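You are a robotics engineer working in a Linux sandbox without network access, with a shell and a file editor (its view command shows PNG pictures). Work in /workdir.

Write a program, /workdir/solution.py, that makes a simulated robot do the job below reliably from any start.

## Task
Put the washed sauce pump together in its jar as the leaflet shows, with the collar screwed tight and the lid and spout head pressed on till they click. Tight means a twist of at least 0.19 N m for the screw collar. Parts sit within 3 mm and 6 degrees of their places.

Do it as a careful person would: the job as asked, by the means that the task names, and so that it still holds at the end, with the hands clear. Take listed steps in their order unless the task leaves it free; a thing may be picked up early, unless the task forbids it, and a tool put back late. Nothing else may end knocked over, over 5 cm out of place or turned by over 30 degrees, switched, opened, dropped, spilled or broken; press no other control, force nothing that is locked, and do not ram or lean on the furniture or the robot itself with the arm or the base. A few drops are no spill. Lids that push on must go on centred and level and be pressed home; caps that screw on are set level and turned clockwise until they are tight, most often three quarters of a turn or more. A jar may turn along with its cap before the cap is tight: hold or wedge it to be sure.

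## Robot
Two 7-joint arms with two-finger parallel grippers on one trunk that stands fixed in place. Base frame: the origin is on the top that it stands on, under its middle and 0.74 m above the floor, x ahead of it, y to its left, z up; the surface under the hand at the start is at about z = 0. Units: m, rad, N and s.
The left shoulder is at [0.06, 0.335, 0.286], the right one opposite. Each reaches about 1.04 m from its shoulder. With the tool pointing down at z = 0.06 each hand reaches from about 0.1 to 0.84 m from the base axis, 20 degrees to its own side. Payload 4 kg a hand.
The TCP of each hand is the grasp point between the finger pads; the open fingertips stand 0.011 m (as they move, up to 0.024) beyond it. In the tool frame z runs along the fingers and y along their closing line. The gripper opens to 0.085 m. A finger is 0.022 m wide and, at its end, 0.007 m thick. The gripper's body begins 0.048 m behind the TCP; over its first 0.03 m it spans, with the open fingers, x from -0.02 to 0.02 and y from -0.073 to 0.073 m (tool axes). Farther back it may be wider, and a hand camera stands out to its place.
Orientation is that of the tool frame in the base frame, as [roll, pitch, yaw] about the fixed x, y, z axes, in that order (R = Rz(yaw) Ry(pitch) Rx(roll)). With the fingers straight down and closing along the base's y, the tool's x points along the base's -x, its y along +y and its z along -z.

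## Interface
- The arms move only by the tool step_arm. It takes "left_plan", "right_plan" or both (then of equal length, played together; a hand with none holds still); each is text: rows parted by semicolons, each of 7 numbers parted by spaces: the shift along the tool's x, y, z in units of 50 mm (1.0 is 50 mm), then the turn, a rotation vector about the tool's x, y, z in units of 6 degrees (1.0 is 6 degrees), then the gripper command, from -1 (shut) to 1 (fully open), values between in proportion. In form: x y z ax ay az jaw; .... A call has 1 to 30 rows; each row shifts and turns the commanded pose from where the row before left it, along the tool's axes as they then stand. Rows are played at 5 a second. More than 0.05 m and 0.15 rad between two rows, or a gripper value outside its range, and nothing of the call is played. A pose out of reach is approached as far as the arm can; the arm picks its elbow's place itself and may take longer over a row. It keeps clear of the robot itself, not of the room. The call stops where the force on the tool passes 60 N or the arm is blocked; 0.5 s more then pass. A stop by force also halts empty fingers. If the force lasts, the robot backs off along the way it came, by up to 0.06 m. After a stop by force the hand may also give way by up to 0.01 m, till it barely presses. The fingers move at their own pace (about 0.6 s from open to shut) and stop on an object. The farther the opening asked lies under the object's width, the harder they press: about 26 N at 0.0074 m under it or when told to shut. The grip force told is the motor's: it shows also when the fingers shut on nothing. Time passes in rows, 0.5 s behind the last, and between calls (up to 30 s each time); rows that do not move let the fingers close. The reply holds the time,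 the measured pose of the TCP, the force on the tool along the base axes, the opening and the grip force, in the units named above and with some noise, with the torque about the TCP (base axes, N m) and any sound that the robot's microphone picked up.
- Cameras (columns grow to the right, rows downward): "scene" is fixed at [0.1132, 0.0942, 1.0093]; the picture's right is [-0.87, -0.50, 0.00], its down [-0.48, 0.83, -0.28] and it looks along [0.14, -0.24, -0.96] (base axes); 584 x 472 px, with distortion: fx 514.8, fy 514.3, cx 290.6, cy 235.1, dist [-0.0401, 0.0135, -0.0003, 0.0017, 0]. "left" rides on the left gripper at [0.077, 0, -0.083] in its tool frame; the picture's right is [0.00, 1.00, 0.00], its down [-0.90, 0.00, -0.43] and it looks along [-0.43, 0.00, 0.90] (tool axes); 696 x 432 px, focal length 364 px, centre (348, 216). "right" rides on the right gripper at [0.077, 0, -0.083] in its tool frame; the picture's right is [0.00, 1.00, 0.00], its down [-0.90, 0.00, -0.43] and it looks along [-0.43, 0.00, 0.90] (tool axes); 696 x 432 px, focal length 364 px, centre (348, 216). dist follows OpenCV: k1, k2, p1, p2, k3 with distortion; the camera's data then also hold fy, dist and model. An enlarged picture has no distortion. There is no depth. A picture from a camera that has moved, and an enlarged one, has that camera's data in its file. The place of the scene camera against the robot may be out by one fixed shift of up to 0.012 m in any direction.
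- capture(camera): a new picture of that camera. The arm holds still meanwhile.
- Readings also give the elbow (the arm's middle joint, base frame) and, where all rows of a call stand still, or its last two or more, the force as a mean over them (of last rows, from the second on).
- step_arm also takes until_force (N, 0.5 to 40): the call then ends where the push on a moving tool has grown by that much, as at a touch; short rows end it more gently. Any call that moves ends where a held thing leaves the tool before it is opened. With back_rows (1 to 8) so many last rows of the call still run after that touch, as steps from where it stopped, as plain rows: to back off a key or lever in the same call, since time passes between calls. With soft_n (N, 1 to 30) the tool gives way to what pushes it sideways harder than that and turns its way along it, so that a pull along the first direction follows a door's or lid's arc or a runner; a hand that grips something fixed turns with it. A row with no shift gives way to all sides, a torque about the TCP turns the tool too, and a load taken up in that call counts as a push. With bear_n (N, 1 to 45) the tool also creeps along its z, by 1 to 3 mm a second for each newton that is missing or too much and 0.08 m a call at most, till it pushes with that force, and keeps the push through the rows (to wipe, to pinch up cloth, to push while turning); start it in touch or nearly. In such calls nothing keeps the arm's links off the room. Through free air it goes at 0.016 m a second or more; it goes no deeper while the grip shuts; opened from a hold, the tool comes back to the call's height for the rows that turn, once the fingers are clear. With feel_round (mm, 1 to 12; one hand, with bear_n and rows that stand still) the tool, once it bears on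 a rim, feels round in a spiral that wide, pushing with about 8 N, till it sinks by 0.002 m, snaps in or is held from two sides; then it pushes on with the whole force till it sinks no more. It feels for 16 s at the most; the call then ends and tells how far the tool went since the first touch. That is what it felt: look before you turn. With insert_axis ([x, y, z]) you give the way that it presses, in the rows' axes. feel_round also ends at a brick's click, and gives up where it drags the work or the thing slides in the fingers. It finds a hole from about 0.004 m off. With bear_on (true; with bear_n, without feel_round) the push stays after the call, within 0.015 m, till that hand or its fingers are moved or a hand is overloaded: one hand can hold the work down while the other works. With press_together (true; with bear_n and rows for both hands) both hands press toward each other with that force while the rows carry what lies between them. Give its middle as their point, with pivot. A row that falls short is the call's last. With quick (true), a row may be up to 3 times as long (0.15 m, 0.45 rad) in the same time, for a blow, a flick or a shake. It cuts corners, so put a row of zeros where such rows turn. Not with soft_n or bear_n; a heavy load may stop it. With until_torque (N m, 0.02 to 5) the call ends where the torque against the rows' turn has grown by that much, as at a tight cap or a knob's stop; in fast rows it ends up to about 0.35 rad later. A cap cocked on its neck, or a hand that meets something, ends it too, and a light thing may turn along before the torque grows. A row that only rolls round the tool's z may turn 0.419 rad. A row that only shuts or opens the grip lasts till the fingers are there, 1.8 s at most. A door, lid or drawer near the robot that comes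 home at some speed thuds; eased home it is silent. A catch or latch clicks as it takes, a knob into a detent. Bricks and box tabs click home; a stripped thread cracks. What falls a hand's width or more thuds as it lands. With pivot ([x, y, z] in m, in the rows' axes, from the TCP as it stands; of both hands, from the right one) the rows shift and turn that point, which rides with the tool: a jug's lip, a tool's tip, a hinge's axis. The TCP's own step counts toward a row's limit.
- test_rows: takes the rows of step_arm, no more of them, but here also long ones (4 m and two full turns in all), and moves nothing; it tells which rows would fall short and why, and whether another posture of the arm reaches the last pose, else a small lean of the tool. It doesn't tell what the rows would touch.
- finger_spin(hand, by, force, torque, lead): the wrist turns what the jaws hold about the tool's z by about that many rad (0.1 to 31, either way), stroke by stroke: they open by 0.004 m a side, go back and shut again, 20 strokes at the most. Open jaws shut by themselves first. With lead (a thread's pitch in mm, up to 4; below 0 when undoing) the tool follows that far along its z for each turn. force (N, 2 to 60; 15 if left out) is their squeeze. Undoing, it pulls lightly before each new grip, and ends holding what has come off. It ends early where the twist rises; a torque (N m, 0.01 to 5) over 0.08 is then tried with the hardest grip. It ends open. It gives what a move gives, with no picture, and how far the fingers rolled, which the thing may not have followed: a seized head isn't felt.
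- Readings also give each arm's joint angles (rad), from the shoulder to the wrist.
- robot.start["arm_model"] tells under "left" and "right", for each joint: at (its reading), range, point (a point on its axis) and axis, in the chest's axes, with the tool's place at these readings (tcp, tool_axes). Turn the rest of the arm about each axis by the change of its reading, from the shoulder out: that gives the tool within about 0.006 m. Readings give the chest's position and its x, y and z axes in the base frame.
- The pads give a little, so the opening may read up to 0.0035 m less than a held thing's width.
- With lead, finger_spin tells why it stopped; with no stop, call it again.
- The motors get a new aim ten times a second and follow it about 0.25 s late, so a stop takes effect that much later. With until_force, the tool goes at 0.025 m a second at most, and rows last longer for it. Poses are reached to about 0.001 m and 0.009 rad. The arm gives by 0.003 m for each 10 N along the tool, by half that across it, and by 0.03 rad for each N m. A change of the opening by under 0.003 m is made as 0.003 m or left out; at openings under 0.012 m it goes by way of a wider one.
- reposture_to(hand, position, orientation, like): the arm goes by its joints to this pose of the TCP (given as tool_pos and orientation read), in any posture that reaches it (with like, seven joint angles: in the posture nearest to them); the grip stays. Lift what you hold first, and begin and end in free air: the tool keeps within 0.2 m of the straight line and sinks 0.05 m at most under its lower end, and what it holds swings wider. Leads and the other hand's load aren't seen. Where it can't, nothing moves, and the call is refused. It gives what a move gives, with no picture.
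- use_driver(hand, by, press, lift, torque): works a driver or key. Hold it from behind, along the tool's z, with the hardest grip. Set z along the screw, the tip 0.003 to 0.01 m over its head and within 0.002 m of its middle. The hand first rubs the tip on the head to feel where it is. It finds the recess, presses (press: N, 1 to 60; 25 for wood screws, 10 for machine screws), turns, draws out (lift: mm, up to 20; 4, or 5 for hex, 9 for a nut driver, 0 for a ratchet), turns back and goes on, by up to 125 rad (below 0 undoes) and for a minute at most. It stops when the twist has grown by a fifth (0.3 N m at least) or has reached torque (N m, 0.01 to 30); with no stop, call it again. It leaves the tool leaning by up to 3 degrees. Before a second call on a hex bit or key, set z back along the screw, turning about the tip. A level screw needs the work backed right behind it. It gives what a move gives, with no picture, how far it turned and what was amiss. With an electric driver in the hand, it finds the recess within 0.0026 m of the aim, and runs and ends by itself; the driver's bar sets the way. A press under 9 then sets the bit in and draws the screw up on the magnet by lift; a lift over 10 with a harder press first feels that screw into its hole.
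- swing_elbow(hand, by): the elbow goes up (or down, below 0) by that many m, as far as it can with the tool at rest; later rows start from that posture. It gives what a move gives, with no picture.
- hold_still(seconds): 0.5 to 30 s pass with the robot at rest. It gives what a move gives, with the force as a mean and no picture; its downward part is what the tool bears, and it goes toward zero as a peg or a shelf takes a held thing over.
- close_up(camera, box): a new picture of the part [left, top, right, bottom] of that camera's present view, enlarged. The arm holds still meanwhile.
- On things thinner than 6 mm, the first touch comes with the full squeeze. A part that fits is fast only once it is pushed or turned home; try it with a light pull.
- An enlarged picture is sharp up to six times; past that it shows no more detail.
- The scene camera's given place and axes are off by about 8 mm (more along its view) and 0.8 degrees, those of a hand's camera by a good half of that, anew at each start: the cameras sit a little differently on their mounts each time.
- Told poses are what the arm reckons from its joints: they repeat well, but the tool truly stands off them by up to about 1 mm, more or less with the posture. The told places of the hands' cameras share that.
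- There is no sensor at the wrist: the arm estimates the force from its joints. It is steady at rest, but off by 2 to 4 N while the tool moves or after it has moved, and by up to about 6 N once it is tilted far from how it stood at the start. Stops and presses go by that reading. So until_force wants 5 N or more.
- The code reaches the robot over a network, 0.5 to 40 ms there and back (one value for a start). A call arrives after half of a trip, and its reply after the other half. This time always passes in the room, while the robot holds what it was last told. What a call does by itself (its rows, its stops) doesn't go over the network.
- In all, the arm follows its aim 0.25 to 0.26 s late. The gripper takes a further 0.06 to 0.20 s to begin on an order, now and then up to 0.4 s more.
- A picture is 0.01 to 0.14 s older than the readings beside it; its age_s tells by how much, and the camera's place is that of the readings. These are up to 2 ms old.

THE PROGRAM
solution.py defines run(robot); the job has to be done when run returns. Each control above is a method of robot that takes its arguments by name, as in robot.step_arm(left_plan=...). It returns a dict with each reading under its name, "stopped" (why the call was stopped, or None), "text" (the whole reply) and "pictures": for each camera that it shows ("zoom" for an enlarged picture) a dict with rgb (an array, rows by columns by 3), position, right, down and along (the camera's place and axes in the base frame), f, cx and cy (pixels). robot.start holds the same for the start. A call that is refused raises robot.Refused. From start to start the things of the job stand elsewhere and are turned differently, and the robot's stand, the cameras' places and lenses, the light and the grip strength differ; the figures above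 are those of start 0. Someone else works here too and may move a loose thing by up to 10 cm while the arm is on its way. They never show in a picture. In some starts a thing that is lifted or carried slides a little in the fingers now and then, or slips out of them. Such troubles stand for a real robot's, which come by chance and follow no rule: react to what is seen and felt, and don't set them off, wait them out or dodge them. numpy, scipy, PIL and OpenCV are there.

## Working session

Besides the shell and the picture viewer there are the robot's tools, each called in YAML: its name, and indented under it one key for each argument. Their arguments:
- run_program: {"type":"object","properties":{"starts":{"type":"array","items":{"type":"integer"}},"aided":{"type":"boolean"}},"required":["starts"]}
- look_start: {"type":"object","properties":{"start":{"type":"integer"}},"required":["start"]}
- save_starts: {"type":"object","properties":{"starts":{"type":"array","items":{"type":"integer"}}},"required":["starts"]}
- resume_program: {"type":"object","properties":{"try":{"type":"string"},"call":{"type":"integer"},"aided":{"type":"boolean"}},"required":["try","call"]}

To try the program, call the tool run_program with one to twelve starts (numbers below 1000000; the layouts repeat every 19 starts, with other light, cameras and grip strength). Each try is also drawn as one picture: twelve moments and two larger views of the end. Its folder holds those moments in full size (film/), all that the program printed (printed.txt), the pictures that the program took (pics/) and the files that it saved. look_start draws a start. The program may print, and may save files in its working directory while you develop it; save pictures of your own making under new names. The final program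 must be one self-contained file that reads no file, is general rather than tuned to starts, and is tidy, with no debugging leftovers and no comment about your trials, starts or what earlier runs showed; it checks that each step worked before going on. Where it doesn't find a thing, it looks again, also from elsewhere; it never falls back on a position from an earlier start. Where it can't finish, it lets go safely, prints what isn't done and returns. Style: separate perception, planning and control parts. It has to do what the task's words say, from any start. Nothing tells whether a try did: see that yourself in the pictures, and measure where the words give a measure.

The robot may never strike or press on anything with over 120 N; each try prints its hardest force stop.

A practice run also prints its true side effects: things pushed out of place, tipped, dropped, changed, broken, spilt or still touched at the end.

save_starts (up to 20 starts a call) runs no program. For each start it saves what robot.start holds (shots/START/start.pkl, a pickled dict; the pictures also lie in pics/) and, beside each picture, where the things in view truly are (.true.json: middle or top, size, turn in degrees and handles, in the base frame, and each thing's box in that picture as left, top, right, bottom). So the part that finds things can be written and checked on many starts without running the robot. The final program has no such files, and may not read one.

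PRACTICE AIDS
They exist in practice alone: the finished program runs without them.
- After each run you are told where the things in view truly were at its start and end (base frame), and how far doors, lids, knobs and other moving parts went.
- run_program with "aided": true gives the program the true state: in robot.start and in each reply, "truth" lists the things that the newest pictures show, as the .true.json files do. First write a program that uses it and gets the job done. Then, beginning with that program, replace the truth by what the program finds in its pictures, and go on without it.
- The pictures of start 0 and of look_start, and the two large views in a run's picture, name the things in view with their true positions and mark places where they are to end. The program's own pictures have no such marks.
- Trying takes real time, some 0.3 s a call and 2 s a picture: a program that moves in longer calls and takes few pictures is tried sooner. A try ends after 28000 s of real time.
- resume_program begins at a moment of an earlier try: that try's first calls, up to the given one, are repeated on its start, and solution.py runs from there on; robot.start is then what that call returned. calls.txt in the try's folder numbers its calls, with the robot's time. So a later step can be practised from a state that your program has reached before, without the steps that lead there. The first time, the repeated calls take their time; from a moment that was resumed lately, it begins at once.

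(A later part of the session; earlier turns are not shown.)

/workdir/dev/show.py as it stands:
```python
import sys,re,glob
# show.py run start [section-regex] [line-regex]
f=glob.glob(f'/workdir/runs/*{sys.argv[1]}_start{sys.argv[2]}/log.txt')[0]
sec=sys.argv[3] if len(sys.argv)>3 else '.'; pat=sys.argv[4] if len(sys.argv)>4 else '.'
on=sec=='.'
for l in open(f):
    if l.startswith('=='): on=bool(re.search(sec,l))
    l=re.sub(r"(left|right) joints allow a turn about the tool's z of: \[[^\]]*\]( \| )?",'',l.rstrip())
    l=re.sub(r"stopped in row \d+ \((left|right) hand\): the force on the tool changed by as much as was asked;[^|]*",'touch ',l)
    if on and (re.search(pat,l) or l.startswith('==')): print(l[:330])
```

run_program:
  starts: [63,64,66,68]
  aided: true

```text
start 63: the program ran to its end; ended at 1222 s after 575 calls; force stops 0; side effects: none; picture: runs/036_start63/film.png
truly, at the start (base frame, m): sauce jar middle [0.221, 0.073, 0.05], turned -6.0 degrees; pump barrel middle [0.396, -0.321, 0.061], turned -28.0 degrees; valve ball middle [0.399, -0.071, 0.009], turned 8.0 degrees; pump spring middle [0.465, -0.177, 0.029], turned -58.0 degrees; pump plunger middle [0.352, -0.064, 0.048], turned -80.0 degrees; guide bush middle [0.345, -0.135, 0.009], turned -80.0 degrees; portion ring middle [0.482, -0.052, 0.008], turned 156.0 degrees; jar lid middle [0.301, 0.242, 0.017], turned 177.0 degrees; screw collar middle [0.473, 0.224, 0.018], turned -179.0 degrees; spout head middle [0.391, 0.099, 0.016], turned -38.0 degrees; leaflet middle [0.638, 0.055, 0.133], turned -90.0 degrees; ball rest middle [0.259, -0.085, 0.01], turned -90.0 degrees
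truly, at the end (base frame, m): sauce jar middle [0.221, 0.073, 0.05], turned -7.0 degrees; portion ring middle [0.221, 0.072, 0.158], turned 125.0 degrees; jar lid middle [0.221, 0.073, 0.109], turned 174.0 degrees; screw collar middle [0.221, 0.073, 0.132], turned 153.0 degrees; spout head middle [0.217, 0.036, 0.196], turned -6.0 degrees
lid: it is not between the fingers
bush: it is not between the fingers

start 64: the program ran to its end; ended at 2407 s after 1038 calls; force stops 0; side effects: none; picture: runs/036_start64/film.png
truly, at the start (base frame, m): sauce jar middle [0.299, -0.049, 0.05], turned -101.0 degrees; pump barrel middle [0.434, -0.183, 0.061], turned 80.0 degrees; valve ball middle [0.229, -0.302, 0.009], turned -110.0 degrees; pump spring middle [0.152, 0.062, 0.029], turned -114.0 degrees; pump plunger middle [0.157, -0.131, 0.048], turned -173.0 degrees; guide bush middle [0.325, -0.334, 0.009], turned -25.0 degrees; portion ring middle [0.407, -0.298, 0.008], turned 130.0 degrees; jar lid middle [0.24, 0.162, 0.017], turned 176.0 degrees; screw collar middle [0.449, -0.03, 0.018], turned -127.0 degrees; spout head middle [0.397, 0.23, 0.016], turned 118.0 degrees; leaflet middle [0.628, 0.006, 0.133], turned -91.0 degrees; ball rest middle [0.259, -0.185, 0.01], turned -90.0 degrees
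truly, at the end (base frame, m): sauce jar middle [0.299, -0.049, 0.05], turned -101.0 degrees; pump barrel middle [0.299, -0.049, 0.075], turned 110.0 degrees; pump plunger middle [0.299, -0.05, 0.146], turned -165.0 degrees; guide bush middle [0.643, -0.2, 0.012], turned 150.0 degrees; portion ring middle [0.407, -0.298, 0.008], turned 130.0 degrees; jar lid middle [0.299, -0.049, 0.109], turned 170.0 degrees; screw collar middle [0.449, -0.03, 0.018], turned -127.0 degrees; spout head middle [0.397, 0.23, 0.016], turned 118.0 degrees
lid: it is not between the fingers
ball: it is not between the fingers
bush: it is not between the fingers
bush: stopped in row 8 (right hand): the held thing left the tool; the commanded pose is now the measured one
bush: neither hand can take it where it lies
bush: neither hand can take it where it lies
bush: neither hand can take it where it lies
bush: neither hand can take it where it lies
bush: neither hand can take it where it lies
bush: neither hand can take it where it lies
bush: neither hand can take it where it lies
bush: neither hand can take it where it lies
bush: neither hand can take it where it lies
bush: neither hand can take it where it lies
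bush: neither hand can take it where it lies
bush: neither hand can take it where it lies
bush: neither hand can take it where it lies
Stopped: the bush would not go in. Not put in: bush, collar, ring, spout.

start 66: the program ran to its end; ended at 1211 s after 597 calls; force stops 0; side effects: none; picture: runs/036_start66/film.png
truly, at the start (base frame, m): sauce jar middle [0.385, 0.001, 0.05], turned 169.0 degrees; pump barrel middle [0.353, -0.241, 0.061], turned 26.0 degrees; valve ball middle [0.331, -0.374, 0.009], turned 11.0 degrees; pump spring middle [0.211, 0.016, 0.029], turned 122.0 degrees; pump plunger middle [0.092, -0.217, 0.048], turned -110.0 degrees; guide bush middle [0.251, -0.333, 0.009], turned -127.0 degrees; portion ring middle [0.142, 0.007, 0.008], turned -94.0 degrees; jar lid middle [0.189, 0.147, 0.017], turned 14.0 degrees; screw collar middle [0.387, 0.265, 0.018], turned 0.0 degrees; spout head middle [0.485, 0.375, 0.016], turned -119.0 degrees; leaflet middle [0.622, 0.04, 0.133], turned -88.0 degrees; ball rest middle [0.259, -0.135, 0.01], turned -90.0 degrees
truly, at the end (base frame, m): sauce jar middle [0.385, 0.001, 0.05], turned 169.0 degrees; portion ring middle [0.385, -0.001, 0.158], turned -152.0 degrees; jar lid middle [0.385, 0.001, 0.109], turned -11.0 degrees; screw collar middle [0.385, 0.001, 0.132], turned -24.0 degrees; spout head middle [0.391, 0.035, 0.195], turned 170.0 degrees
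lid: it is not between the fingers
bush: it is not between the fingers
ring: it is not between the fingers

start 68: the program ran to its end; ended at 1581 s after 751 calls; force stops 0; side effects: none; picture: runs/036_start68/film.png
truly, at the start (base frame, m): sauce jar middle [0.205, 0.094, 0.05], turned 9.0 degrees; pump barrel middle [0.326, -0.196, 0.061], turned -163.0 degrees; valve ball middle [0.425, -0.14, 0.009], turned -142.0 degrees; pump spring middle [0.095, -0.201, 0.029], turned -164.0 degrees; pump plunger middle [0.4, -0.204, 0.048], turned -77.0 degrees; guide bush middle [0.396, -0.052, 0.009], turned -80.0 degrees; portion ring middle [0.467, 0.027, 0.008], turned 123.0 degrees; jar lid middle [0.243, 0.316, 0.017], turned 160.0 degrees; screw collar middle [0.437, 0.205, 0.018], turned 78.0 degrees; spout head middle [0.38, 0.081, 0.016], turned -33.0 degrees; ball rest middle [0.259, -0.085, 0.01], turned -90.0 degrees; leaflet middle [0.638, 0.055, 0.133], turned -90.0 degrees
truly, at the end (base frame, m): sauce jar middle [0.205, 0.094, 0.05], turned 9.0 degrees; pump plunger middle [0.205, 0.094, 0.146], turned -16.0 degrees; portion ring middle [0.205, 0.093, 0.158], turned 92.0 degrees; jar lid middle [0.205, 0.094, 0.109], turned 99.0 degrees; screw collar middle [0.205, 0.094, 0.132], turned 48.0 degrees; spout head middle [0.211, 0.059, 0.196], turned 9.0 degrees
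lid: it is not between the fingers
ball: it is not between the fingers
spring: it is not between the fingers
spout: it is not between the fingers
```

```bash
cd /workdir && export OMP_NUM_THREADS=1; python3 dev/show.py 036 64 bush '^(F|!!|\*\*)' | cut -c1-220 | head -60; grep -h "ELBOW\|hardest" runs/036_start*/log.txt | head -20
```

```text
== bush real 529 cpu 114
!! TEST DROP bush 30 40
!! bush: it is not between the fingers
!! bush: stopped in row 8 (right hand): the held thing left the tool; the commanded pose is now the measured one
!! bush: neither hand can take it where it lies
!! bush: neither hand can take it where it lies
!! bush: neither hand can take it where it lies
!! bush: neither hand can take it where it lies
!! bush: neither hand can take it where it lies
!! bush: neither hand can take it where it lies
!! bush: neither hand can take it where it lies
!! bush: neither hand can take it where it lies
!! bush: neither hand can take it where it lies
!! bush: neither hand can take it where it lies
!! bush: neither hand can take it where it lies
!! bush: neither hand can take it where it lies
!! bush: neither hand can take it where it lies
!! Stopped: the bush would not go in. Not put in: bush, collar, ring, spout.
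  448 fing l t969.9 p 220.9 73.6 156.9 F -1.5 1.4 0.7 Tz -0.110 w 69.9 g 0 ELBOW y 0.32 j 0.06 0.94 -1.68 2.15 0.98 1.32 3.06 {'by': 20, 'force': 20, 'torque': 0.25, 'lead': 3.0} collar:221 73 133 y-89 t0  fingers rolled: 16.755 | strokes: 6
  1 swin r t2.5 p 455.8 -295.0 280.6 F 0.0 -0.7 0.0 Tz 0.000 w 85.1 g 0 ELBOW y -0.38 j -0.39 0.30 -0.63 1.65 0.18 1.25 2.87 {'by': 0.3}   right hand out of reach, approached as far as the arm can: row 1
  2 step r t3.4 p 455.5 -295.5 320.8 F 0.3 0.1 -0.5 Tz -0.100 w 85.1 g 0 ELBOW y -0.38 j -0.40 0.27 -0.64 1.55 0.16 1.37 2.89    
  284 repo r t592.3 p 89.3 -215.6 320.1 F 0.0 0.3 -0.1 Tz 0.020 w 38.3 g 0 ELBOW y -0.52 j 1.28 -0.48 -0.01 2.14 -0.01 1.48 0.28  plunger:92 -217 48 y-110 t0  
  285 hold r t593.3 p 89.4 -215.5 320.0 F 0.0 0.3 0.0 Tz 0.040 w 38.3 g 0 ELBOW y -0.52 j 1.28 -0.48 -0.01 2.14 -0.01 1.48 0.28  plunger:92 -217 48 y-110 t0  
  447 fing l t923.3 p 385.3 1.3 154.7 F 0.2 0.1 0.6 Tz -0.040 w 71.9 g 0 ELBOW y 0.29 j 0.15 0.82 -1.13 1.65 0.79 1.20 2.98 {'by': 20, 'force': 20, 'torque': 0.25, 'lead': 3.0} collar:385 1 134 y121 t0  fingers rolled: 16.232 | strokes: 6
  365 repo r t736.6 p 91.3 -200.9 319.5 F 1.1 0.4 -0.5 Tz 0.090 w 38.0 g 0 ELBOW y -0.50 j 1.29 -0.44 -0.02 2.13 -0.01 1.45 0.27  spring:95 -201 29 y-164 t0  
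  366 hold r t737.6 p 91.4 -200.9 319.6 F 0.9 0.6 -0.3 Tz 0.090 w 38.0 g 0 ELBOW y -0.50 j 1.29 -0.44 -0.02 2.13 -0.01 1.45 0.27  spring:95 -201 29 y-164 t0  
  528 fing l t1074.0 p 205.5 94.1 155.5 F -0.2 0.9 -0.7 Tz 0.080 w 72.0 g 0 ELBOW y 0.31 j 0.08 1.07 -1.84 2.23 1.02 1.47 3.05 {'by': 20, 'force': 20, 'torque': 0.25, 'lead': 3.0} collar:205 94 133 y156 t0  fingers rolled: 16.93 | strokes: 6
```

View /workdir/runs/036_start64/film.png

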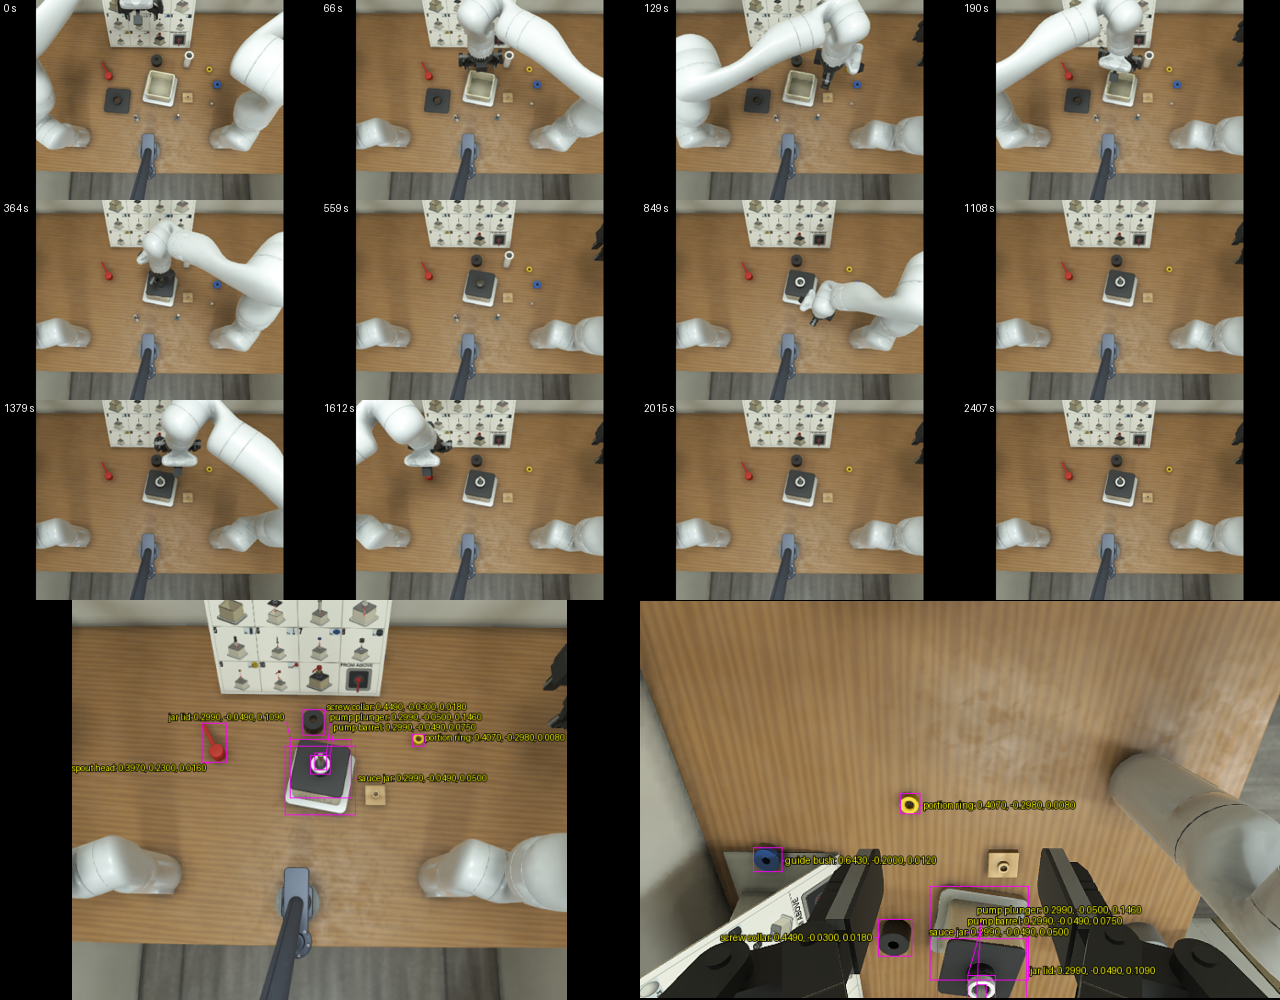

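```bash
cd /workdir && export OMP_NUM_THREADS=1; python3 dev/show.py 036 64 bush | cut -c1-230 | sed -n 1,110p
```

```text
== bush real 529 cpu 114
  454 step r t880.0 p 298.6 -50.3 320.4 F -0.6 -0.4 -0.2 Tz 0.030 w 85.2 g 0  bush:325 -334 9 y-25 t0
  455 repo r t882.8 p 323.9 -333.9 320.2 F 1.3 -0.1 0.9 Tz 0.170 w 85.2 g 0  bush:325 -334 9 y-25 t0
  456 hold r t883.9 p 324.2 -333.6 320.2 F 1.3 0.0 0.9 Tz 0.170 w 85.2 g 0  bush:325 -334 9 y-25 t0
  458 repo r t888.3 p 276.1 -250.8 320.4 F -0.1 -0.9 -0.3 Tz 0.100 w 85.2 g 0  bush:325 -334 9 y-25 t0
  459 hold r t889.4 p 276.1 -250.9 320.2 F -0.1 -1.0 -0.3 Tz 0.110 w 85.2 g 0  bush:325 -334 9 y-25 t0
   F fit_loose bush pic 460 sup 0.79 d 0.3 0.2 0.1 err -0.6 0.6 -0.4 tilt 0.0/0 cpu 1.8
   F rate spout - cpu 0.0
   F rate ring 0.74 cpu 0.1
   F rate collar - cpu 0.0
   F rate rest - cpu 0.0
   F plan_insertion bush right pitch 0.00/0.00 cost 0.35 open 0.061 to [ 0.298  -0.0501  0.2167] cpu 0.1
  462 step r t893.9 p 276.1 -250.9 320.3 F -0.1 -1.0 -0.3 Tz 0.110 w 61.2 g 0  bush:325 -334 9 y-25 t0
  463 repo r t898.2 p 324.4 -332.8 319.9 F -1.0 1.3 -0.1 Tz 0.210 w 61.2 g 0  bush:325 -334 9 y-25 t0
  464 step r t899.5 p 324.4 -333.4 200.4 F -1.5 -2.4 0.3 Tz 0.200 w 61.2 g 0  bush:325 -334 9 y-25 t0
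  465 step r t905.1 p 324.2 -333.5 77.7 F -1.8 -0.7 2.1 Tz 0.270 w 61.2 g 0 {'until_force': 10} bush:325 -334 9 y-25 t0
  466 hold r t906.1 p 324.4 -333.6 77.9 F -1.9 -0.7 2.0 Tz 0.270 w 61.2 g 0  bush:325 -334 9 y-25 t0
   F fit_resting bush pic 467 sup 0.84 d 0.3 -0.1 0.0 err -0.3 0.5 -0.4 tilt 0.0/0 cpu 0.1
  468 step r t909.0 p 324.5 -333.5 28.1 F -0.6 -1.1 1.3 Tz 0.220 w 61.2 g 0 {'until_force': 10} bush:325 -334 9 y-25 t0
  469 hold r t910.0 p 324.4 -333.5 28.2 F -0.6 -1.1 1.2 Tz 0.220 w 61.2 g 0  bush:325 -334 9 y-25 t0
   F fit_resting bush pic 470 sup 0.86 d 0.1 0.2 -0.0 err -0.2 0.7 -0.4 tilt 0.0/0 cpu 0.1
  471 step r t910.9 p 324.4 -333.5 28.2 F -0.7 -1.1 1.2 Tz 0.220 w 61.2 g 0  bush:325 -334 9 y-25 t0
  472 step r t912.9 p 324.4 -333.5 28.2 F -0.6 -1.1 1.4 Tz 0.220 w 40.0 g 44  bush:325 -334 9 y-26 t1
  473 hold r t913.9 p 324.4 -333.5 28.2 F -0.6 -1.2 1.4 Tz 0.220 w 40.0 g 44  bush:325 -334 9 y-26 t1
!! TEST DROP bush 30 40
  474 step r t918.4 p 320.5 -288.0 273.0 F -1.9 0.0 0.4 Tz 0.040 w 40.0 g 44  bush:321 -288 254 y-16 t1
      ** shifted bush [0.321, -0.288, 0.254] -16.0 -> [0.139, -0.254, 0.016] -152.0 154 tool [0.3136, -0.2179, 0.2728]
  475 step r t919.8 p 313.6 -217.9 272.8 F -0.2 -1.8 0.7 Tz 0.210 w 0.0 g 3  bush:139 -254 16 y-152 t154 STOP stopped in row 5 (right hand): the held thing left the tool; the commanded pose is now the measured one heard: thud
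      ** shifted bush [0.139, -0.254, 0.016] -152.0 -> [0.136, -0.254, 0.009] -154.0 180 tool [0.3137, -0.2178, 0.273]
  476 step r t921.4 p 313.7 -217.8 273.0 F 0.0 -1.7 0.9 Tz 0.210 w 0.0 g 33  bush:136 -254 9 y-154 t180
!! bush: it is not between the fingers
  477 step r t923.5 p 313.7 -217.8 272.9 F -0.1 -1.7 0.9 Tz 0.210 w 60.7 g 0  bush:136 -254 9 y-154 t180
  478 step r t924.4 p 313.4 -217.7 319.8 F 0.5 -1.3 0.3 Tz 0.110 w 60.7 g 0  bush:136 -254 9 y-154 t180
  479 repo r t926.9 p 298.1 -50.1 320.4 F 0.4 -1.5 -0.5 Tz 0.060 w 60.7 g 0  bush:136 -254 9 y-154 t180
  480 hold r t927.9 p 298.3 -50.4 320.6 F 0.7 -1.6 -0.8 Tz 0.070 w 60.7 g 0  bush:136 -254 9 y-154 t180
   F fit_resting lid pic 481 sup 0.80 d -0.2 0.3 -0.6 err -1.2 -0.8 -0.6 tilt 0.1/0 dyaw -0.4 cpu 0.5
  482 repo r t930.3 p 314.3 -218.3 320.3 F -0.9 0.0 0.4 Tz 0.070 w 60.7 g 0  bush:136 -254 9 y-154 t180
  483 hold r t931.3 p 314.3 -217.9 320.2 F -0.9 0.1 0.5 Tz 0.070 w 60.7 g 0  bush:136 -254 9 y-154 t180
  485 repo r t935.9 p 314.4 -313.4 320.0 F 0.0 -0.6 0.6 Tz 0.070 w 60.7 g 0  bush:136 -254 9 y-154 t180
  486 hold r t936.9 p 314.4 -313.3 320.1 F 0.0 -0.5 0.6 Tz 0.070 w 60.7 g 0  bush:136 -254 9 y-154 t180
   F fit_loose bush pic 487 sup 0.00 d -15.3 14.5 21.7 err 162.8 51.0 21.2 tilt 90.2/180 cpu 1.8
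   F scan bush views 1 0.68 err -1.3 0.0 -0.5 tilt 179.9/180 ; 0.50 err 1.6 -2.4 11.2 tilt 89.9/180 cpu 1.2
   F scan bush views 1  cpu 0.1
  489 repo r t943.5 p 134.7 -253.8 319.8 F 0.9 -1.4 0.1 Tz 0.070 w 60.7 g 0  bush:136 -254 9 y-154 t180
  490 hold r t944.5 p 134.9 -253.7 319.9 F 0.9 -1.5 0.1 Tz 0.070 w 60.7 g 0  bush:136 -254 9 y-154 t180
  492 repo r t948.3 p 51.4 -205.7 320.3 F -1.6 -0.6 0.1 Tz 0.150 w 60.7 g 0  bush:136 -254 9 y-154 t180
  493 hold r t949.3 p 51.5 -205.7 320.4 F -1.5 -0.7 0.1 Tz 0.140 w 60.7 g 0  bush:136 -254 9 y-154 t180
   F fit_loose bush pic 494 sup 0.80 d 0.8 -0.4 0.0 err -0.5 -0.3 -0.4 tilt 180.0/180 cpu 1.9
   F rate spout - cpu 0.0
   F rate ring 0.73 cpu 0.1
   F rate collar - cpu 0.0
   F rate rest 0.50 cpu 0.2
   F plan_righting bush right pitch 0.78/0.79 cost 0.78 open 0.061 to [ 0.56   -0.3163  0.0307] cpu 1.2
  496 step r t954.3 p 51.5 -205.7 320.3 F -1.6 -0.6 0.1 Tz 0.140 w 60.7 g 0  bush:136 -254 9 y-154 t180
  497 repo r t956.8 p 135.9 -244.2 320.6 F -2.2 0.9 0.3 Tz 0.340 w 60.7 g 0  bush:136 -254 9 y-154 t180
  498 step r t958.1 p 135.8 -244.2 200.3 F -1.2 -0.1 1.3 Tz 0.290 w 60.7 g 0  bush:136 -254 9 y-154 t180
  499 step r t963.8 p 135.4 -242.9 75.4 F -1.0 -1.2 0.9 Tz 0.340 w 60.7 g 0 {'until_force': 10} bush:136 -254 9 y-154 t180
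  500 hold r t964.8 p 135.4 -242.9 75.6 F -1.0 -1.3 0.9 Tz 0.330 w 60.7 g 0  bush:136 -254 9 y-154 t180
   F fit_resting bush pic 501 sup 0.74 d -0.1 -0.6 0.1 err -0.6 -0.9 -0.4 tilt 179.9/180 cpu 0.1
  502 step r t967.7 p 135.4 -243.8 25.0 F -1.2 -0.8 2.5 Tz 0.390 w 60.7 g 0 {'until_force': 10} bush:136 -254 9 y-154 t180
  503 hold r t968.8 p 135.4 -243.7 24.9 F -1.2 -0.7 2.6 Tz 0.390 w 60.7 g 0  bush:136 -254 9 y-154 t180
   F fit_resting bush pic 504 sup 0.75 d 0.3 0.4 -0.0 err -0.3 -0.5 -0.4 tilt 179.9/180 cpu 0.1
  505 step r t969.7 p 135.4 -243.7 24.9 F -1.1 -0.7 2.6 Tz 0.380 w 60.7 g 0  bush:136 -254 9 y-154 t180
  506 step r t971.6 p 136.4 -243.6 24.7 F -1.4 -0.6 2.6 Tz 0.380 w 40.0 g 45  bush:136 -254 9 y-154 t180
  507 hold r t972.6 p 136.4 -243.6 24.7 F -1.4 -0.6 2.6 Tz 0.390 w 40.0 g 45  bush:136 -254 9 y-154 t180
      ** slid bush [-0.7  1.4  0.3] tilt 180 130 Fz -1.3 z 0.2255
  508 step r t980.0 p 369.0 -282.5 225.5 F -0.3 -0.4 -1.3 Tz 0.120 w 39.6 g 44  bush:370 -278 207 y-160 t130
      ** slid bush [-0.6 -0.2  0.2] tilt 130 90 Fz -0.7 z 0.2257
  509 step r t983.9 p 559.2 -315.1 225.7 F -0.3 -1.6 -0.7 Tz -0.010 w 39.6 g 45  bush:560 -300 214 y180 t90
  510 step r t984.8 p 559.3 -315.3 199.4 F -0.5 -2.6 0.4 Tz 0.060 w 39.6 g 44  bush:560 -300 188 y180 t90
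  511 step r t990.9 p 559.1 -314.9 61.4 F 0.6 -2.1 0.7 Tz 0.260 w 39.6 g 44 {'until_force': 10} bush:560 -300 50 y180 t90
  512 step r t995.1 p 559.5 -315.1 31.3 F 1.2 -2.2 2.0 Tz 0.240 w 39.6 g 44 {'until_force': 6} bush:560 -300 20 y180 t90 STOP touch
  513 step r t996.8 p 559.5 -315.1 31.2 F 1.3 -2.3 1.2 Tz 0.240 w 60.4 g 0  bush:560 -300 20 y-180 t90
  514 step r t998.1 p 558.9 -315.0 90.4 F 0.0 -1.8 -0.3 Tz -0.020 w 60.4 g 0  bush:560 -300 20 y-180 t90
  515 step r t1000.3 p 559.4 -313.8 320.7 F -0.9 -0.4 -0.6 Tz -0.110 w 60.4 g 0  bush:560 -300 20 y-180 t90
  516 repo r t1003.6 p 559.0 -296.7 320.1 F -0.8 -1.1 -0.4 Tz 0.080 w 60.4 g 0  bush:560 -300 20 y-180 t90
  517 hold r t1004.6 p 559.0 -296.9 320.0 F -0.9 -1.0 -0.4 Tz 0.080 w 60.4 g 0  bush:560 -300 20 y-180 t90
  519 repo r t1013.4 p 558.6 -389.8 319.8 F 1.3 -1.3 0.7 Tz 0.180 w 60.4 g 0  bush:560 -300 20 y-180 t90
  520 hold r t1014.4 p 558.6 -389.8 319.8 F 1.3 -1.3 0.7 Tz 0.170 w 60.4 g 0  bush:560 -300 20 y-180 t90
   F fit_loose bush pic 521 sup 0.69 d -0.7 -0.9 -0.4 err -1.8 0.1 0.0 tilt 90.1/90 cpu 1.8
   F rate spout - cpu 0.0
   F rate ring 0.72 cpu 0.1
   F rate collar 0.62 cpu 0.1
   F rate rest 0.56 cpu 0.2
   F plan_righting bush right pitch 0.64/1.05 cost 3.77 open 0.061 to [ 0.5622 -0.3168  0.0209] cpu 1.0
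  523 step r t1019.6 p 558.6 -389.8 319.8 F 1.3 -1.4 0.7 Tz 0.180 w 60.4 g 0  bush:560 -300 20 y-180 t90
  524 repo r t1026.0 p 552.0 -288.6 320.0 F -0.6 -0.3 0.3 Tz 0.100 w 60.4 g 0  bush:560 -300 20 y-180 t90
  525 step r t1027.5 p 550.9 -288.9 199.4 F 0.0 0.6 -0.2 Tz 0.140 w 60.4 g 0  bush:560 -300 20 y-180 t90
  526 step r t1032.6 p 552.3 -289.4 84.8 F -0.8 -1.3 0.5 Tz 0.250 w 60.4 g 0 {'until_force': 10} bush:560 -300 20 y-180 t90
  527 hold r t1033.6 p 552.4 -289.4 85.3 F -0.8 -1.4 0.6 Tz 0.250 w 60.4 g 0  bush:560 -300 20 y-180 t90
   F fit_resting bush pic 528 sup 0.80 d 1.1 -0.9 -0.7 err -0.7 -0.8 -0.6 tilt 90.2/90 cpu 0.3
  529 step r t1036.7 p 553.4 -290.0 35.1 F -0.4 0.4 -0.3 Tz 0.170 w 60.4 g 0 {'until_force': 10} bush:560 -300 20 y-180 t90
  530 hold r t1037.8 p 553.4 -289.9 35.4 F -0.3 0.4 -0.3 Tz 0.170 w 60.4 g 0  bush:560 -300 20 y-180 t90
   F fit_resting bush pic 531 sup 0.84 d 0.1 0.1 0.0 err -0.6 -0.7 -0.6 tilt 90.2/90 cpu 0.3
  532 step r t1038.9 p 553.4 -290.0 35.3 F -0.4 0.4 -0.3 Tz 0.170 w 60.4 g 0  bush:560 -300 20 y-180 t90
  533 step r t1040.6 p 553.4 -289.9 35.2 F -0.3 0.4 -0.2 Tz 0.170 w 40.4 g 45  bush:560 -300 20 y-180 t90
  534 hold r t1041.6 p 553.4 -289.9 35.2 F -0.3 0.3 -0.3 Tz 0.160 w 40.4 g 45  bush:560 -300 20 y-180 t90
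      ** shifted bush [0.56, -0.3, 0.02] -180.0 -> [0.643, -0.2, 0.012] 150.0 0 tool [0.5554, -0.2955, 0.0956]
  535 step r t1043.6 p 555.4 -295.5 95.6 F -1.3 -0.2 -1.2 Tz 0.130 w 0.0 g 35  bush:643 -200 12 y150 t0 STOP stopped in row 8 (right hand): the held thing left the tool; the commanded pose is now the measured one
!! bush: stopped in row 8 (right hand): the held thing left the tool; the commanded pose is now the measured one
  536 step r t1045.8 p 555.3 -295.1 95.2 F -1.2 0.0 -1.0 Tz 0.150 w 60.7 g 0  bush:643 -200 12 y150 t0
  537 step r t1047.9 p 555.0 -295.8 319.8 F 1.1 -0.9 0.5 Tz 0.090 w 60.4 g 0  bush:643 -200 12 y150 t0
  538 repo r t1051.2 p 297.4 -50.3 319.7 F 0.2 -1.8 -0.1 Tz 0.060 w 60.7 g 0  bush:643 -200 12 y150 t0
  539 hold r t1052.2 p 297.8 -50.4 319.6 F 0.3 -1.9 -0.2 Tz 0.060 w 60.7 g 0  bush:643 -200 12 y150 t0
   F fit_resting lid pic 540 sup 0.79 d 0.3 0.2 -0.7 err -0.9 -0.6 -0.7 tilt 0.1/0 dyaw -0.3 cpu 0.4
  541 repo r t1055.5 p 561.5 -298.2 320.1 F -0.2 -0.8 -0.2 Tz 0.160 w 60.7 g 0  bush:643 -200 12 y150 t0
  542 hold r t1056.5 p 561.3 -298.6 320.0 F 0.0 -0.9 0.1 Tz 0.200 w 60.7 g 0  bush:643 -200 12 y150 t0
  544 repo r t1062.0 p 514.5 -217.9 320.3 F -0.5 -1.1 -0.9 Tz 0.170 w 60.7 g 0  bush:643 -200 12 y150 t0
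  545 hold r t1063.1 p 514.6 -217.9 320.2 F -0.5 -1.1 -0.8 Tz 0.160 w 60.7 g 0  bush:643 -200 12 y150 t0
   F fit_loose bush pic 546 sup 0.00 d 0.3 -1.4 19.8 err -81.8 -101.8 28.0 tilt 89.0/0 cpu 1.7
```

```bash
cd /workdir && cat src/27_hand.py src/30_edges.py
```

```text
# ======================================================================================
# The hand, and how it holds each part and puts it in
# ======================================================================================

HAND_CAMERA = np.array([0.077, 0, -0.083])


def fingertip(opening):
    """How far the fingertips stand beyond the TCP."""
    return float(np.sqrt(0.05715 ** 2 - (opening / 2 - 0.0054) ** 2)) - 0.0325


def hand_boxes(opening):
    """Boxes round the hand and the wrist, in the tool frame."""
    tip, half = fingertip(opening), opening / 2
    boxes = [Box((-0.02, -0.038, -0.08), (0.02, 0.038, -0.048)),
             Box((-0.056, -0.045, -0.15), (0.045, 0.045, -0.076)),
             Box((0.04, -0.022, -0.12), (0.098, 0.022, -0.074)),
             Box((-0.05, -0.05, -0.36), (0.09, 0.05, -0.145))]
    for side in (-1, 1):
        boxes += [Box((-0.011, side * half, tip - 0.006), (0.011, side * (half + 0.0075), tip)),
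                  Box((-0.011, side * half, tip - 0.045), (0.011, side * (half + 0.015), tip - 0.006)),
                  Box((-0.02, side * max(half - 0.012, 0.007), -0.08), (0.02, side * (half + 0.035), tip - 0.045)),
                  Box((-0.014, side * 0.03, -0.097), (0.014, side * (0.052 + half / 2), tip - 0.052)),
                  Box((-0.014, side * 0.03, -0.097), (0.014, side * (0.065 + half / 5), tip - 0.071))]
    return boxes


@dataclass
class Part:
    """How one part goes in, and how it is held."""
    name: str
    host: str                   # the thing whose top it is aimed at
    seat: float                 # the height at which it comes to rest there
    width: float                # its width where the fingers hold it when it stands
    hold: float                 # how far over its bottom the fingertips are then
    waist: float = 0.0          # its width where they hold it after a fall
    places: tuple = ()          # the places along its axis that have this width, the best first
    press: float = None         # the opening with which the fingertips can press on its top
    snaps: bool = False         # whether it goes home with a click
    hides_host: bool = False    # whether it hides its host from the camera of the hand that holds it
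    thread: float = 0.0         # how far it is screwed down from its seat
    covers: tuple = None        # for a polished part that sinks into the barrel: a circle there that it then hides

    @property
    def thing(self):
        return THINGS[self.name]

    @property
    def home(self):
        return self.seat - self.thread

    @property
    def may_drop(self):
        """How high over the table it may be let go. A slender part would topple."""
        width, _, height = np.ptp(self.thing.shape.surface, axis=0)
        return 0.015 if height < width else MM


PARTS = (
    Part("lid", "jar", 0.092, 0.0444, 0.018, waist=0.0444, places=(0.026,), press=0.032, snaps=True,
         hides_host=True),
    Part("barrel", "lid", 0.014, 0.042, 0.108, waist=0.032, places=(0.075, 0.055, 0.092, 0.035), press=0.028),
    Part("ball", "barrel", 0.020, 0.018, 0.002, covers=(0.0065, 0.02)),
    Part("spring", "barrel", 0.040, 0.024, 0.043, waist=0.024, places=(0.036, 0.022), covers=(0.0113, 0.026)),
    Part("plunger", "barrel", 0.098, 0.012, 0.078, waist=0.012, places=(0.062, 0.045, 0.08), press=0.0),
    Part("bush", "plunger", 0.128, 0.0408, 0.005, waist=0.0408, places=(0.012,), press=0.018),
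    Part("collar", "lid", 0.123, 0.056, 0.020, waist=0.056, places=(0.018,), press=0.032, thread=0.009),
    Part("ring", "plunger", 0.150, 0.0278, 0.003, waist=0.0278, places=(0.008,), press=0.015),
    Part("spout", "plunger", 0.180, 0.038, 0.012, waist=0.038, places=(0.008, 0.002), press=0.0, snaps=True,
         hides_host=True),
)

# ======================================================================================
# Perception: fitting the shapes to the edges and colours of a picture
# ======================================================================================

EDGE_LEVEL = 4.0        # an edge this many times as strong as the picture's grain counts half
SLACK = 1.5 * MM        # how far views from two postures of an arm may disagree
COLOURS = dict(         # least and greatest tint, measured from that of the table
    grey=((-0.8, -0.12), (-0.15, 0.12)), plain=((-0.8, -0.12), (0.3, 0.12)),
    blue=((-9, -9), (-0.7, 9)), yellow=((0, 0.15), (9, 9)), red=((0, -9), (9, -0.15)))


def sample(image, pixels):
    return cv2.remap(image, np.asarray(pixels, np.float32), None, cv2.INTER_LINEAR)


class Picture:
    """A picture and the maps that are drawn from it, which are blank where it is not shown.

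    The maps are large, so only the latest few of all pictures are kept.
    """

    def __init__(self, rgb, table_tint, shown=True):
        self.rgb, self.table_tint, self.shown = np.ascontiguousarray(rgb), table_tint, shown

    def tint(self):
        """Red against blue and green against both, whatever the brightness, measured from the table's tint."""
        red, green, blue = cv2.split(np.log(cv2.GaussianBlur(self.rgb.astype(np.float32), (0, 0), 1.0) + 8))
        return cv2.merge([red - blue, green - (red + blue) / 2]) - np.float32(self.table_tint)

    @lru_cache(8)
    def gradients(self):
        """The products xx, xy and yy of the gradient, as multiples of the picture's grain."""
        image = cv2.GaussianBlur(np.log(self.rgb.astype(np.float32) + 25), (0, 0), 0.9)
        gx, gy = (cv2.Scharr(image, cv2.CV_32F, *order, scale=1 / 32) for order in ((1, 0), (0, 1)))
        xx, xy, yy = (sum(cv2.split(product)) for product in (gx * gx, gx * gy, gy * gy))
        scale = np.float32(self.shown / np.clip(np.median((xx + yy)[::3, ::3]), 0.003 ** 2, 0.012 ** 2))
        return cv2.merge([xx * scale, xy * scale, yy * scale])

    @lru_cache(14)
    def directions(self, blur):
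        """The edges' directions, as doubled angles, spread over blur pixels."""
        xx, xy, yy = cv2.split(self.gradients())
        total = xx + yy + EDGE_LEVEL ** 2
        return cv2.GaussianBlur(cv2.merge([(xx - yy) / total, 2 * xy / total]), (0, 0), blur)

    @lru_cache(16)
    def coloured(self, colour):
        """1 where the picture has this colour and -1 where it has another."""
        return np.where(cv2.inRange(self.tint(), *COLOURS[colour]), 1, -1).astype(np.float32) * self.shown


class View:
    """A picture with the pose of its camera. Screens are the (shape, pose) that may stand in the way."""

    def __init__(self, shot, pose, table_tint=0.0):
        self.picture, self.pose, self.screens = Picture(shot["rgb"], table_tint), pose, []
        self.focal = float(shot["f"])
        self.centre = np.array([shot["cx"], shot["cy"]]) - 0.5
        self.size = np.array(self.picture.rgb.shape[1::-1])

    @property
    def eye(self):
        return self.pose[:3, 3]

    def behind(self, screens):
        """The same view with these screens."""
        view = copy(self)
        view.screens = list(screens)
        return view

    def corrected(self, correction):
        """The same view from a camera that sits a little differently on its mount."""
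        view = copy(self)
        view.pose = self.pose @ correction
        return view

    def cleared(self, height):
        """The same view with no edges or colours left where its screens hide a level top."""
        columns, rows = np.meshgrid(*(np.arange(2, size, 4) for size in self.size))
        hidden = self.hidden(self.on_plane(np.column_stack([columns.ravel(), rows.ravel()]), height + MM))
        hidden = cv2.dilate(hidden.reshape(rows.shape).astype(np.uint8), np.ones((3, 3), np.uint8))
        view = self.behind([])
        view.picture = Picture(self.picture.rgb, self.picture.table_tint,
                               cv2.resize(hidden, self.size, interpolation=cv2.INTER_NEAREST) == 0)
        return view

    def pixels(self, local):
        return local[..., :2] / np.maximum(local[..., 2:], 1e-3) * self.focal + self.centre

    def project(self, points):
        return self.pixels(transform(inverse(self.pose), points))

    def project_shifted(self, points, shifts):
        """The pixels of the points, one row for each shift."""
        local = transform(inverse(self.pose), points).astype(np.float32)
        moves = (shifts @ self.pose[:3, :3]).astype(np.float32)
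        scale = self.focal / np.maximum(local[:, 2] + moves[:, 2:], 1e-3)
        return cv2.merge([(local[:, i] + moves[:, i, None]) * scale + float(self.centre[i]) for i in (0, 1)])

    def on_plane(self, pixels, height):
        """Where the rays through these pixels meet a level plane."""
        slopes = (pixels - self.centre) / self.focal
        rays = np.column_stack([slopes, np.ones(len(slopes))]) @ self.pose[:3, :3].T
        return self.eye + rays * (height - self.eye[2]) / np.minimum(rays[:, 2:], -1e-3)

    def pixel_size(self, point):
        return np.linalg.norm(point - self.eye) / self.focal

    def covers(self, points):
        pixels = self.project(points)
        return np.all((pixels > 3) & (pixels < self.size - 4), axis=-1)

    def hidden(self, points):
        return hidden_from(self.eye, points, self.screens)

    def shows(self, points):
        return self.covers(points) & ~self.hidden(points)


def visible_edges(shape, pose, view, spacing):
    """The shape's edges that nothing hides: points in its own frame and normals in the picture."""
    points, tangents = shape.edges(transform(inverse(pose), view.eye), spacing)
    seen = ~view.hidden(transform(pose, points))
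    points, tangents = points[seen], tangents[seen]
    along = unit(view.project(transform(pose, points + 1e-4 * tangents)) - view.project(transform(pose, points)))
    return points, along[:, ::-1] * [1, -1]


@dataclass
class Matches:
    """Edge points of a shape and the edges of a picture that lie next to them."""
    view: View
    points: np.ndarray
    normals: np.ndarray
    pixels: np.ndarray
    weights: np.ndarray

    def misses(self, camera_from_shape):
        """How far each point is from its edge, in m at the point."""
        local = transform(camera_from_shape, self.points)
        return ((self.view.pixels(local) - self.pixels) * self.normals).sum(axis=1) * local[:, 2] / self.view.focal

    def residuals(self, camera_from_shape, scale):
        """Misses whose squares grow slowly beyond the scale, so that stray edges count for little."""
        misses = self.misses(camera_from_shape)
        weights = self.weights * 40 / max(self.weights.sum(), 20)
        return np.sign(misses) * np.sqrt(weights * np.log1p((misses / scale) ** 2))


def match_edges(shape, pose, view, reach, spacing=1.2 * MM):
    """Looks across each visible edge point, reach metres either way, for the picture's nearest clear edge."""
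    points, normals = visible_edges(shape, pose, view, spacing)
    covered = view.covers(transform(pose, points))
    points, normals = points[covered], normals[covered]
    if len(points) == 0:
        return Matches(view, points, normals, normals, np.zeros(0))
    span = max(reach / view.pixel_size(transform(pose, points).mean(axis=0)), 1.5)
    offsets = np.arange(-np.ceil(span) - 1, np.ceil(span) + 2)
    start = view.project(transform(pose, points))
    xx, xy, yy = cv2.split(sample(view.picture.gradients(), start[:, None] + offsets[:, None] * normals[:, None]))
    nx, ny = normals[:, :1], normals[:, 1:]
    energy = np.maximum(xx * nx * nx + 2 * xy * nx * ny + yy * ny * ny, 0)
    strength = np.sqrt(energy)
    before, middle, after = strength[:, :-2], strength[:, 1:-1], strength[:, 2:]
    clear = (energy / (xx + yy + 1e-6)) ** 4 * energy / (energy + EDGE_LEVEL ** 2)
    merit = clear[:, 1:-1] * ((middle > before) & (middle >= after))
    rows = np.arange(len(points))
    best = np.argmax(merit * np.exp(-0.5 * (offsets[1:-1] / (0.7 * span)) ** 2), axis=1)
    b, m, a = before[rows, best], middle[rows, best], after[rows, best]
    offset = offsets[1:-1][best] + np.clip(0.5 * (a - b) / np.maximum(2 * m - a - b, 1e-6), -0.5, 0.5)
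    return Matches(view, points, normals, start + offset[:, None] * normals, merit[rows, best])


@dataclass
class Fit:
    """Where a thing was found, and the share of its visible edges that the picture bears out."""
    pose: np.ndarray
    support: float


def judge(thing, pose, views):
    """How well the views bear out that the thing is at the pose."""
    surface, merits, colours = transform(pose, thing.shape.surface), [], []
    for view in views:
        tolerance = max(0.4 * MM, thing.shape.radius / 100, 1.2 * view.pixel_size(thing.middle(pose)))
        found, shown = match_edges(thing.shape, pose, view, tolerance), surface[view.shows(surface)]
        if len(found.points) >= 15 and len(shown):
            merits.extend(found.weights * (np.abs(found.misses(inverse(view.pose) @ pose)) < tolerance))
            colours.extend(sample(view.picture.coloured(thing.colour), view.project(shown[:, None])) > 0)
    return Fit(pose, float(np.mean(merits) * min(np.mean(colours) / thing.share, 1)) if merits else 0.0)


def refine(thing, pose, views, frame, spread, reach):
    """Moves the thing onto edges within reach. Spread tells how free each shift and turn in the frame is."""
    def unpack(values):
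        nudges = [make_pose((x, y, 0)) for x, y in SLACK * values[6:].reshape(-1, 2)]
        return displaced(pose, values[:6] * spread, frame), [views[0], *map(View.corrected, views[1:], nudges)]

    def residuals(values):
        moved, nudged = unpack(values)
        return np.concatenate([found.residuals(inverse(view.pose) @ moved, scale / 2)
                               for view, found in zip(nudged, matches)] + [values])

    values = np.zeros(4 + 2 * len(views))
    for scale in np.geomspace(reach, max(reach / 8, 0.3 * MM), 4):
        moved, nudged = unpack(values)
        matches = [match_edges(thing.shape, moved, view, scale) for view in nudged]
        values = least_squares(residuals, values, max_nfev=8).x
    return judge(thing, *unpack(values))


def edge_scores(thing, pose, view, shifts, blur):
    """For each shifted copy of the pose, a rough score of its edges that forgives errors of blur metres."""
    points, normals = visible_edges(thing.shape, pose, view, max(2.5 * MM, blur))
    if len(points) < 8:
        return np.zeros(len(shifts))
    level = round(np.log(blur / view.pixel_size(thing.middle(pose))) / np.log(1.3))
    directions = view.picture.directions(1.3 ** max(level, 0))
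    doubled = np.stack([normals[:, 0] ** 2 - normals[:, 1] ** 2, 2 * normals[:, 0] * normals[:, 1]], axis=1)
    found = (sample(directions, view.project_shifted(transform(pose, points), batch)).reshape(len(batch), -1)
             for batch in np.array_split(shifts, len(shifts) // 800 + 1))
    return np.concatenate([rows @ doubled.ravel().astype(np.float32) for rows in found]) / len(points)


def search(thing, pose, views, shifts, blur):
    scores = np.mean([edge_scores(thing, pose, view, shifts, blur) for view in views], axis=0)
    return Fit(shifted(pose, shifts[np.argmax(scores)]), float(scores.max()))


def best_of(fits):
    return max(fits, key=lambda fit: fit.support)


def lattice(reach, step, directions=(AHEAD, LEFT)):
    """Shifts along the directions, as far as reach either way."""
    run = np.arange(-np.ceil(reach / step), np.ceil(reach / step) + 1) * step
    return np.array(list(product(run, repeat=len(directions)))) @ np.array(directions)


def turns_of(thing, pose, step, reach=np.pi):
    """The pose and its turns about the vertical that differ by step metres at the thing's rim."""
    period = 2 * np.pi if abs(pose[2, 2]) < 0.99 else thing.period
    rim = np.linalg.norm((transform(pose, thing.shape.surface) - thing.middle(pose))[:, :2], axis=1).max()
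    reach = min(reach, period / 2)
    count = int(np.ceil(reach * rim / step))
    angles = np.linspace(-reach, reach, 2 * count + 1)[int(0 < period == 2 * reach):]
    return [turned(pose, angle, thing.middle(pose)) for angle in angles]
```

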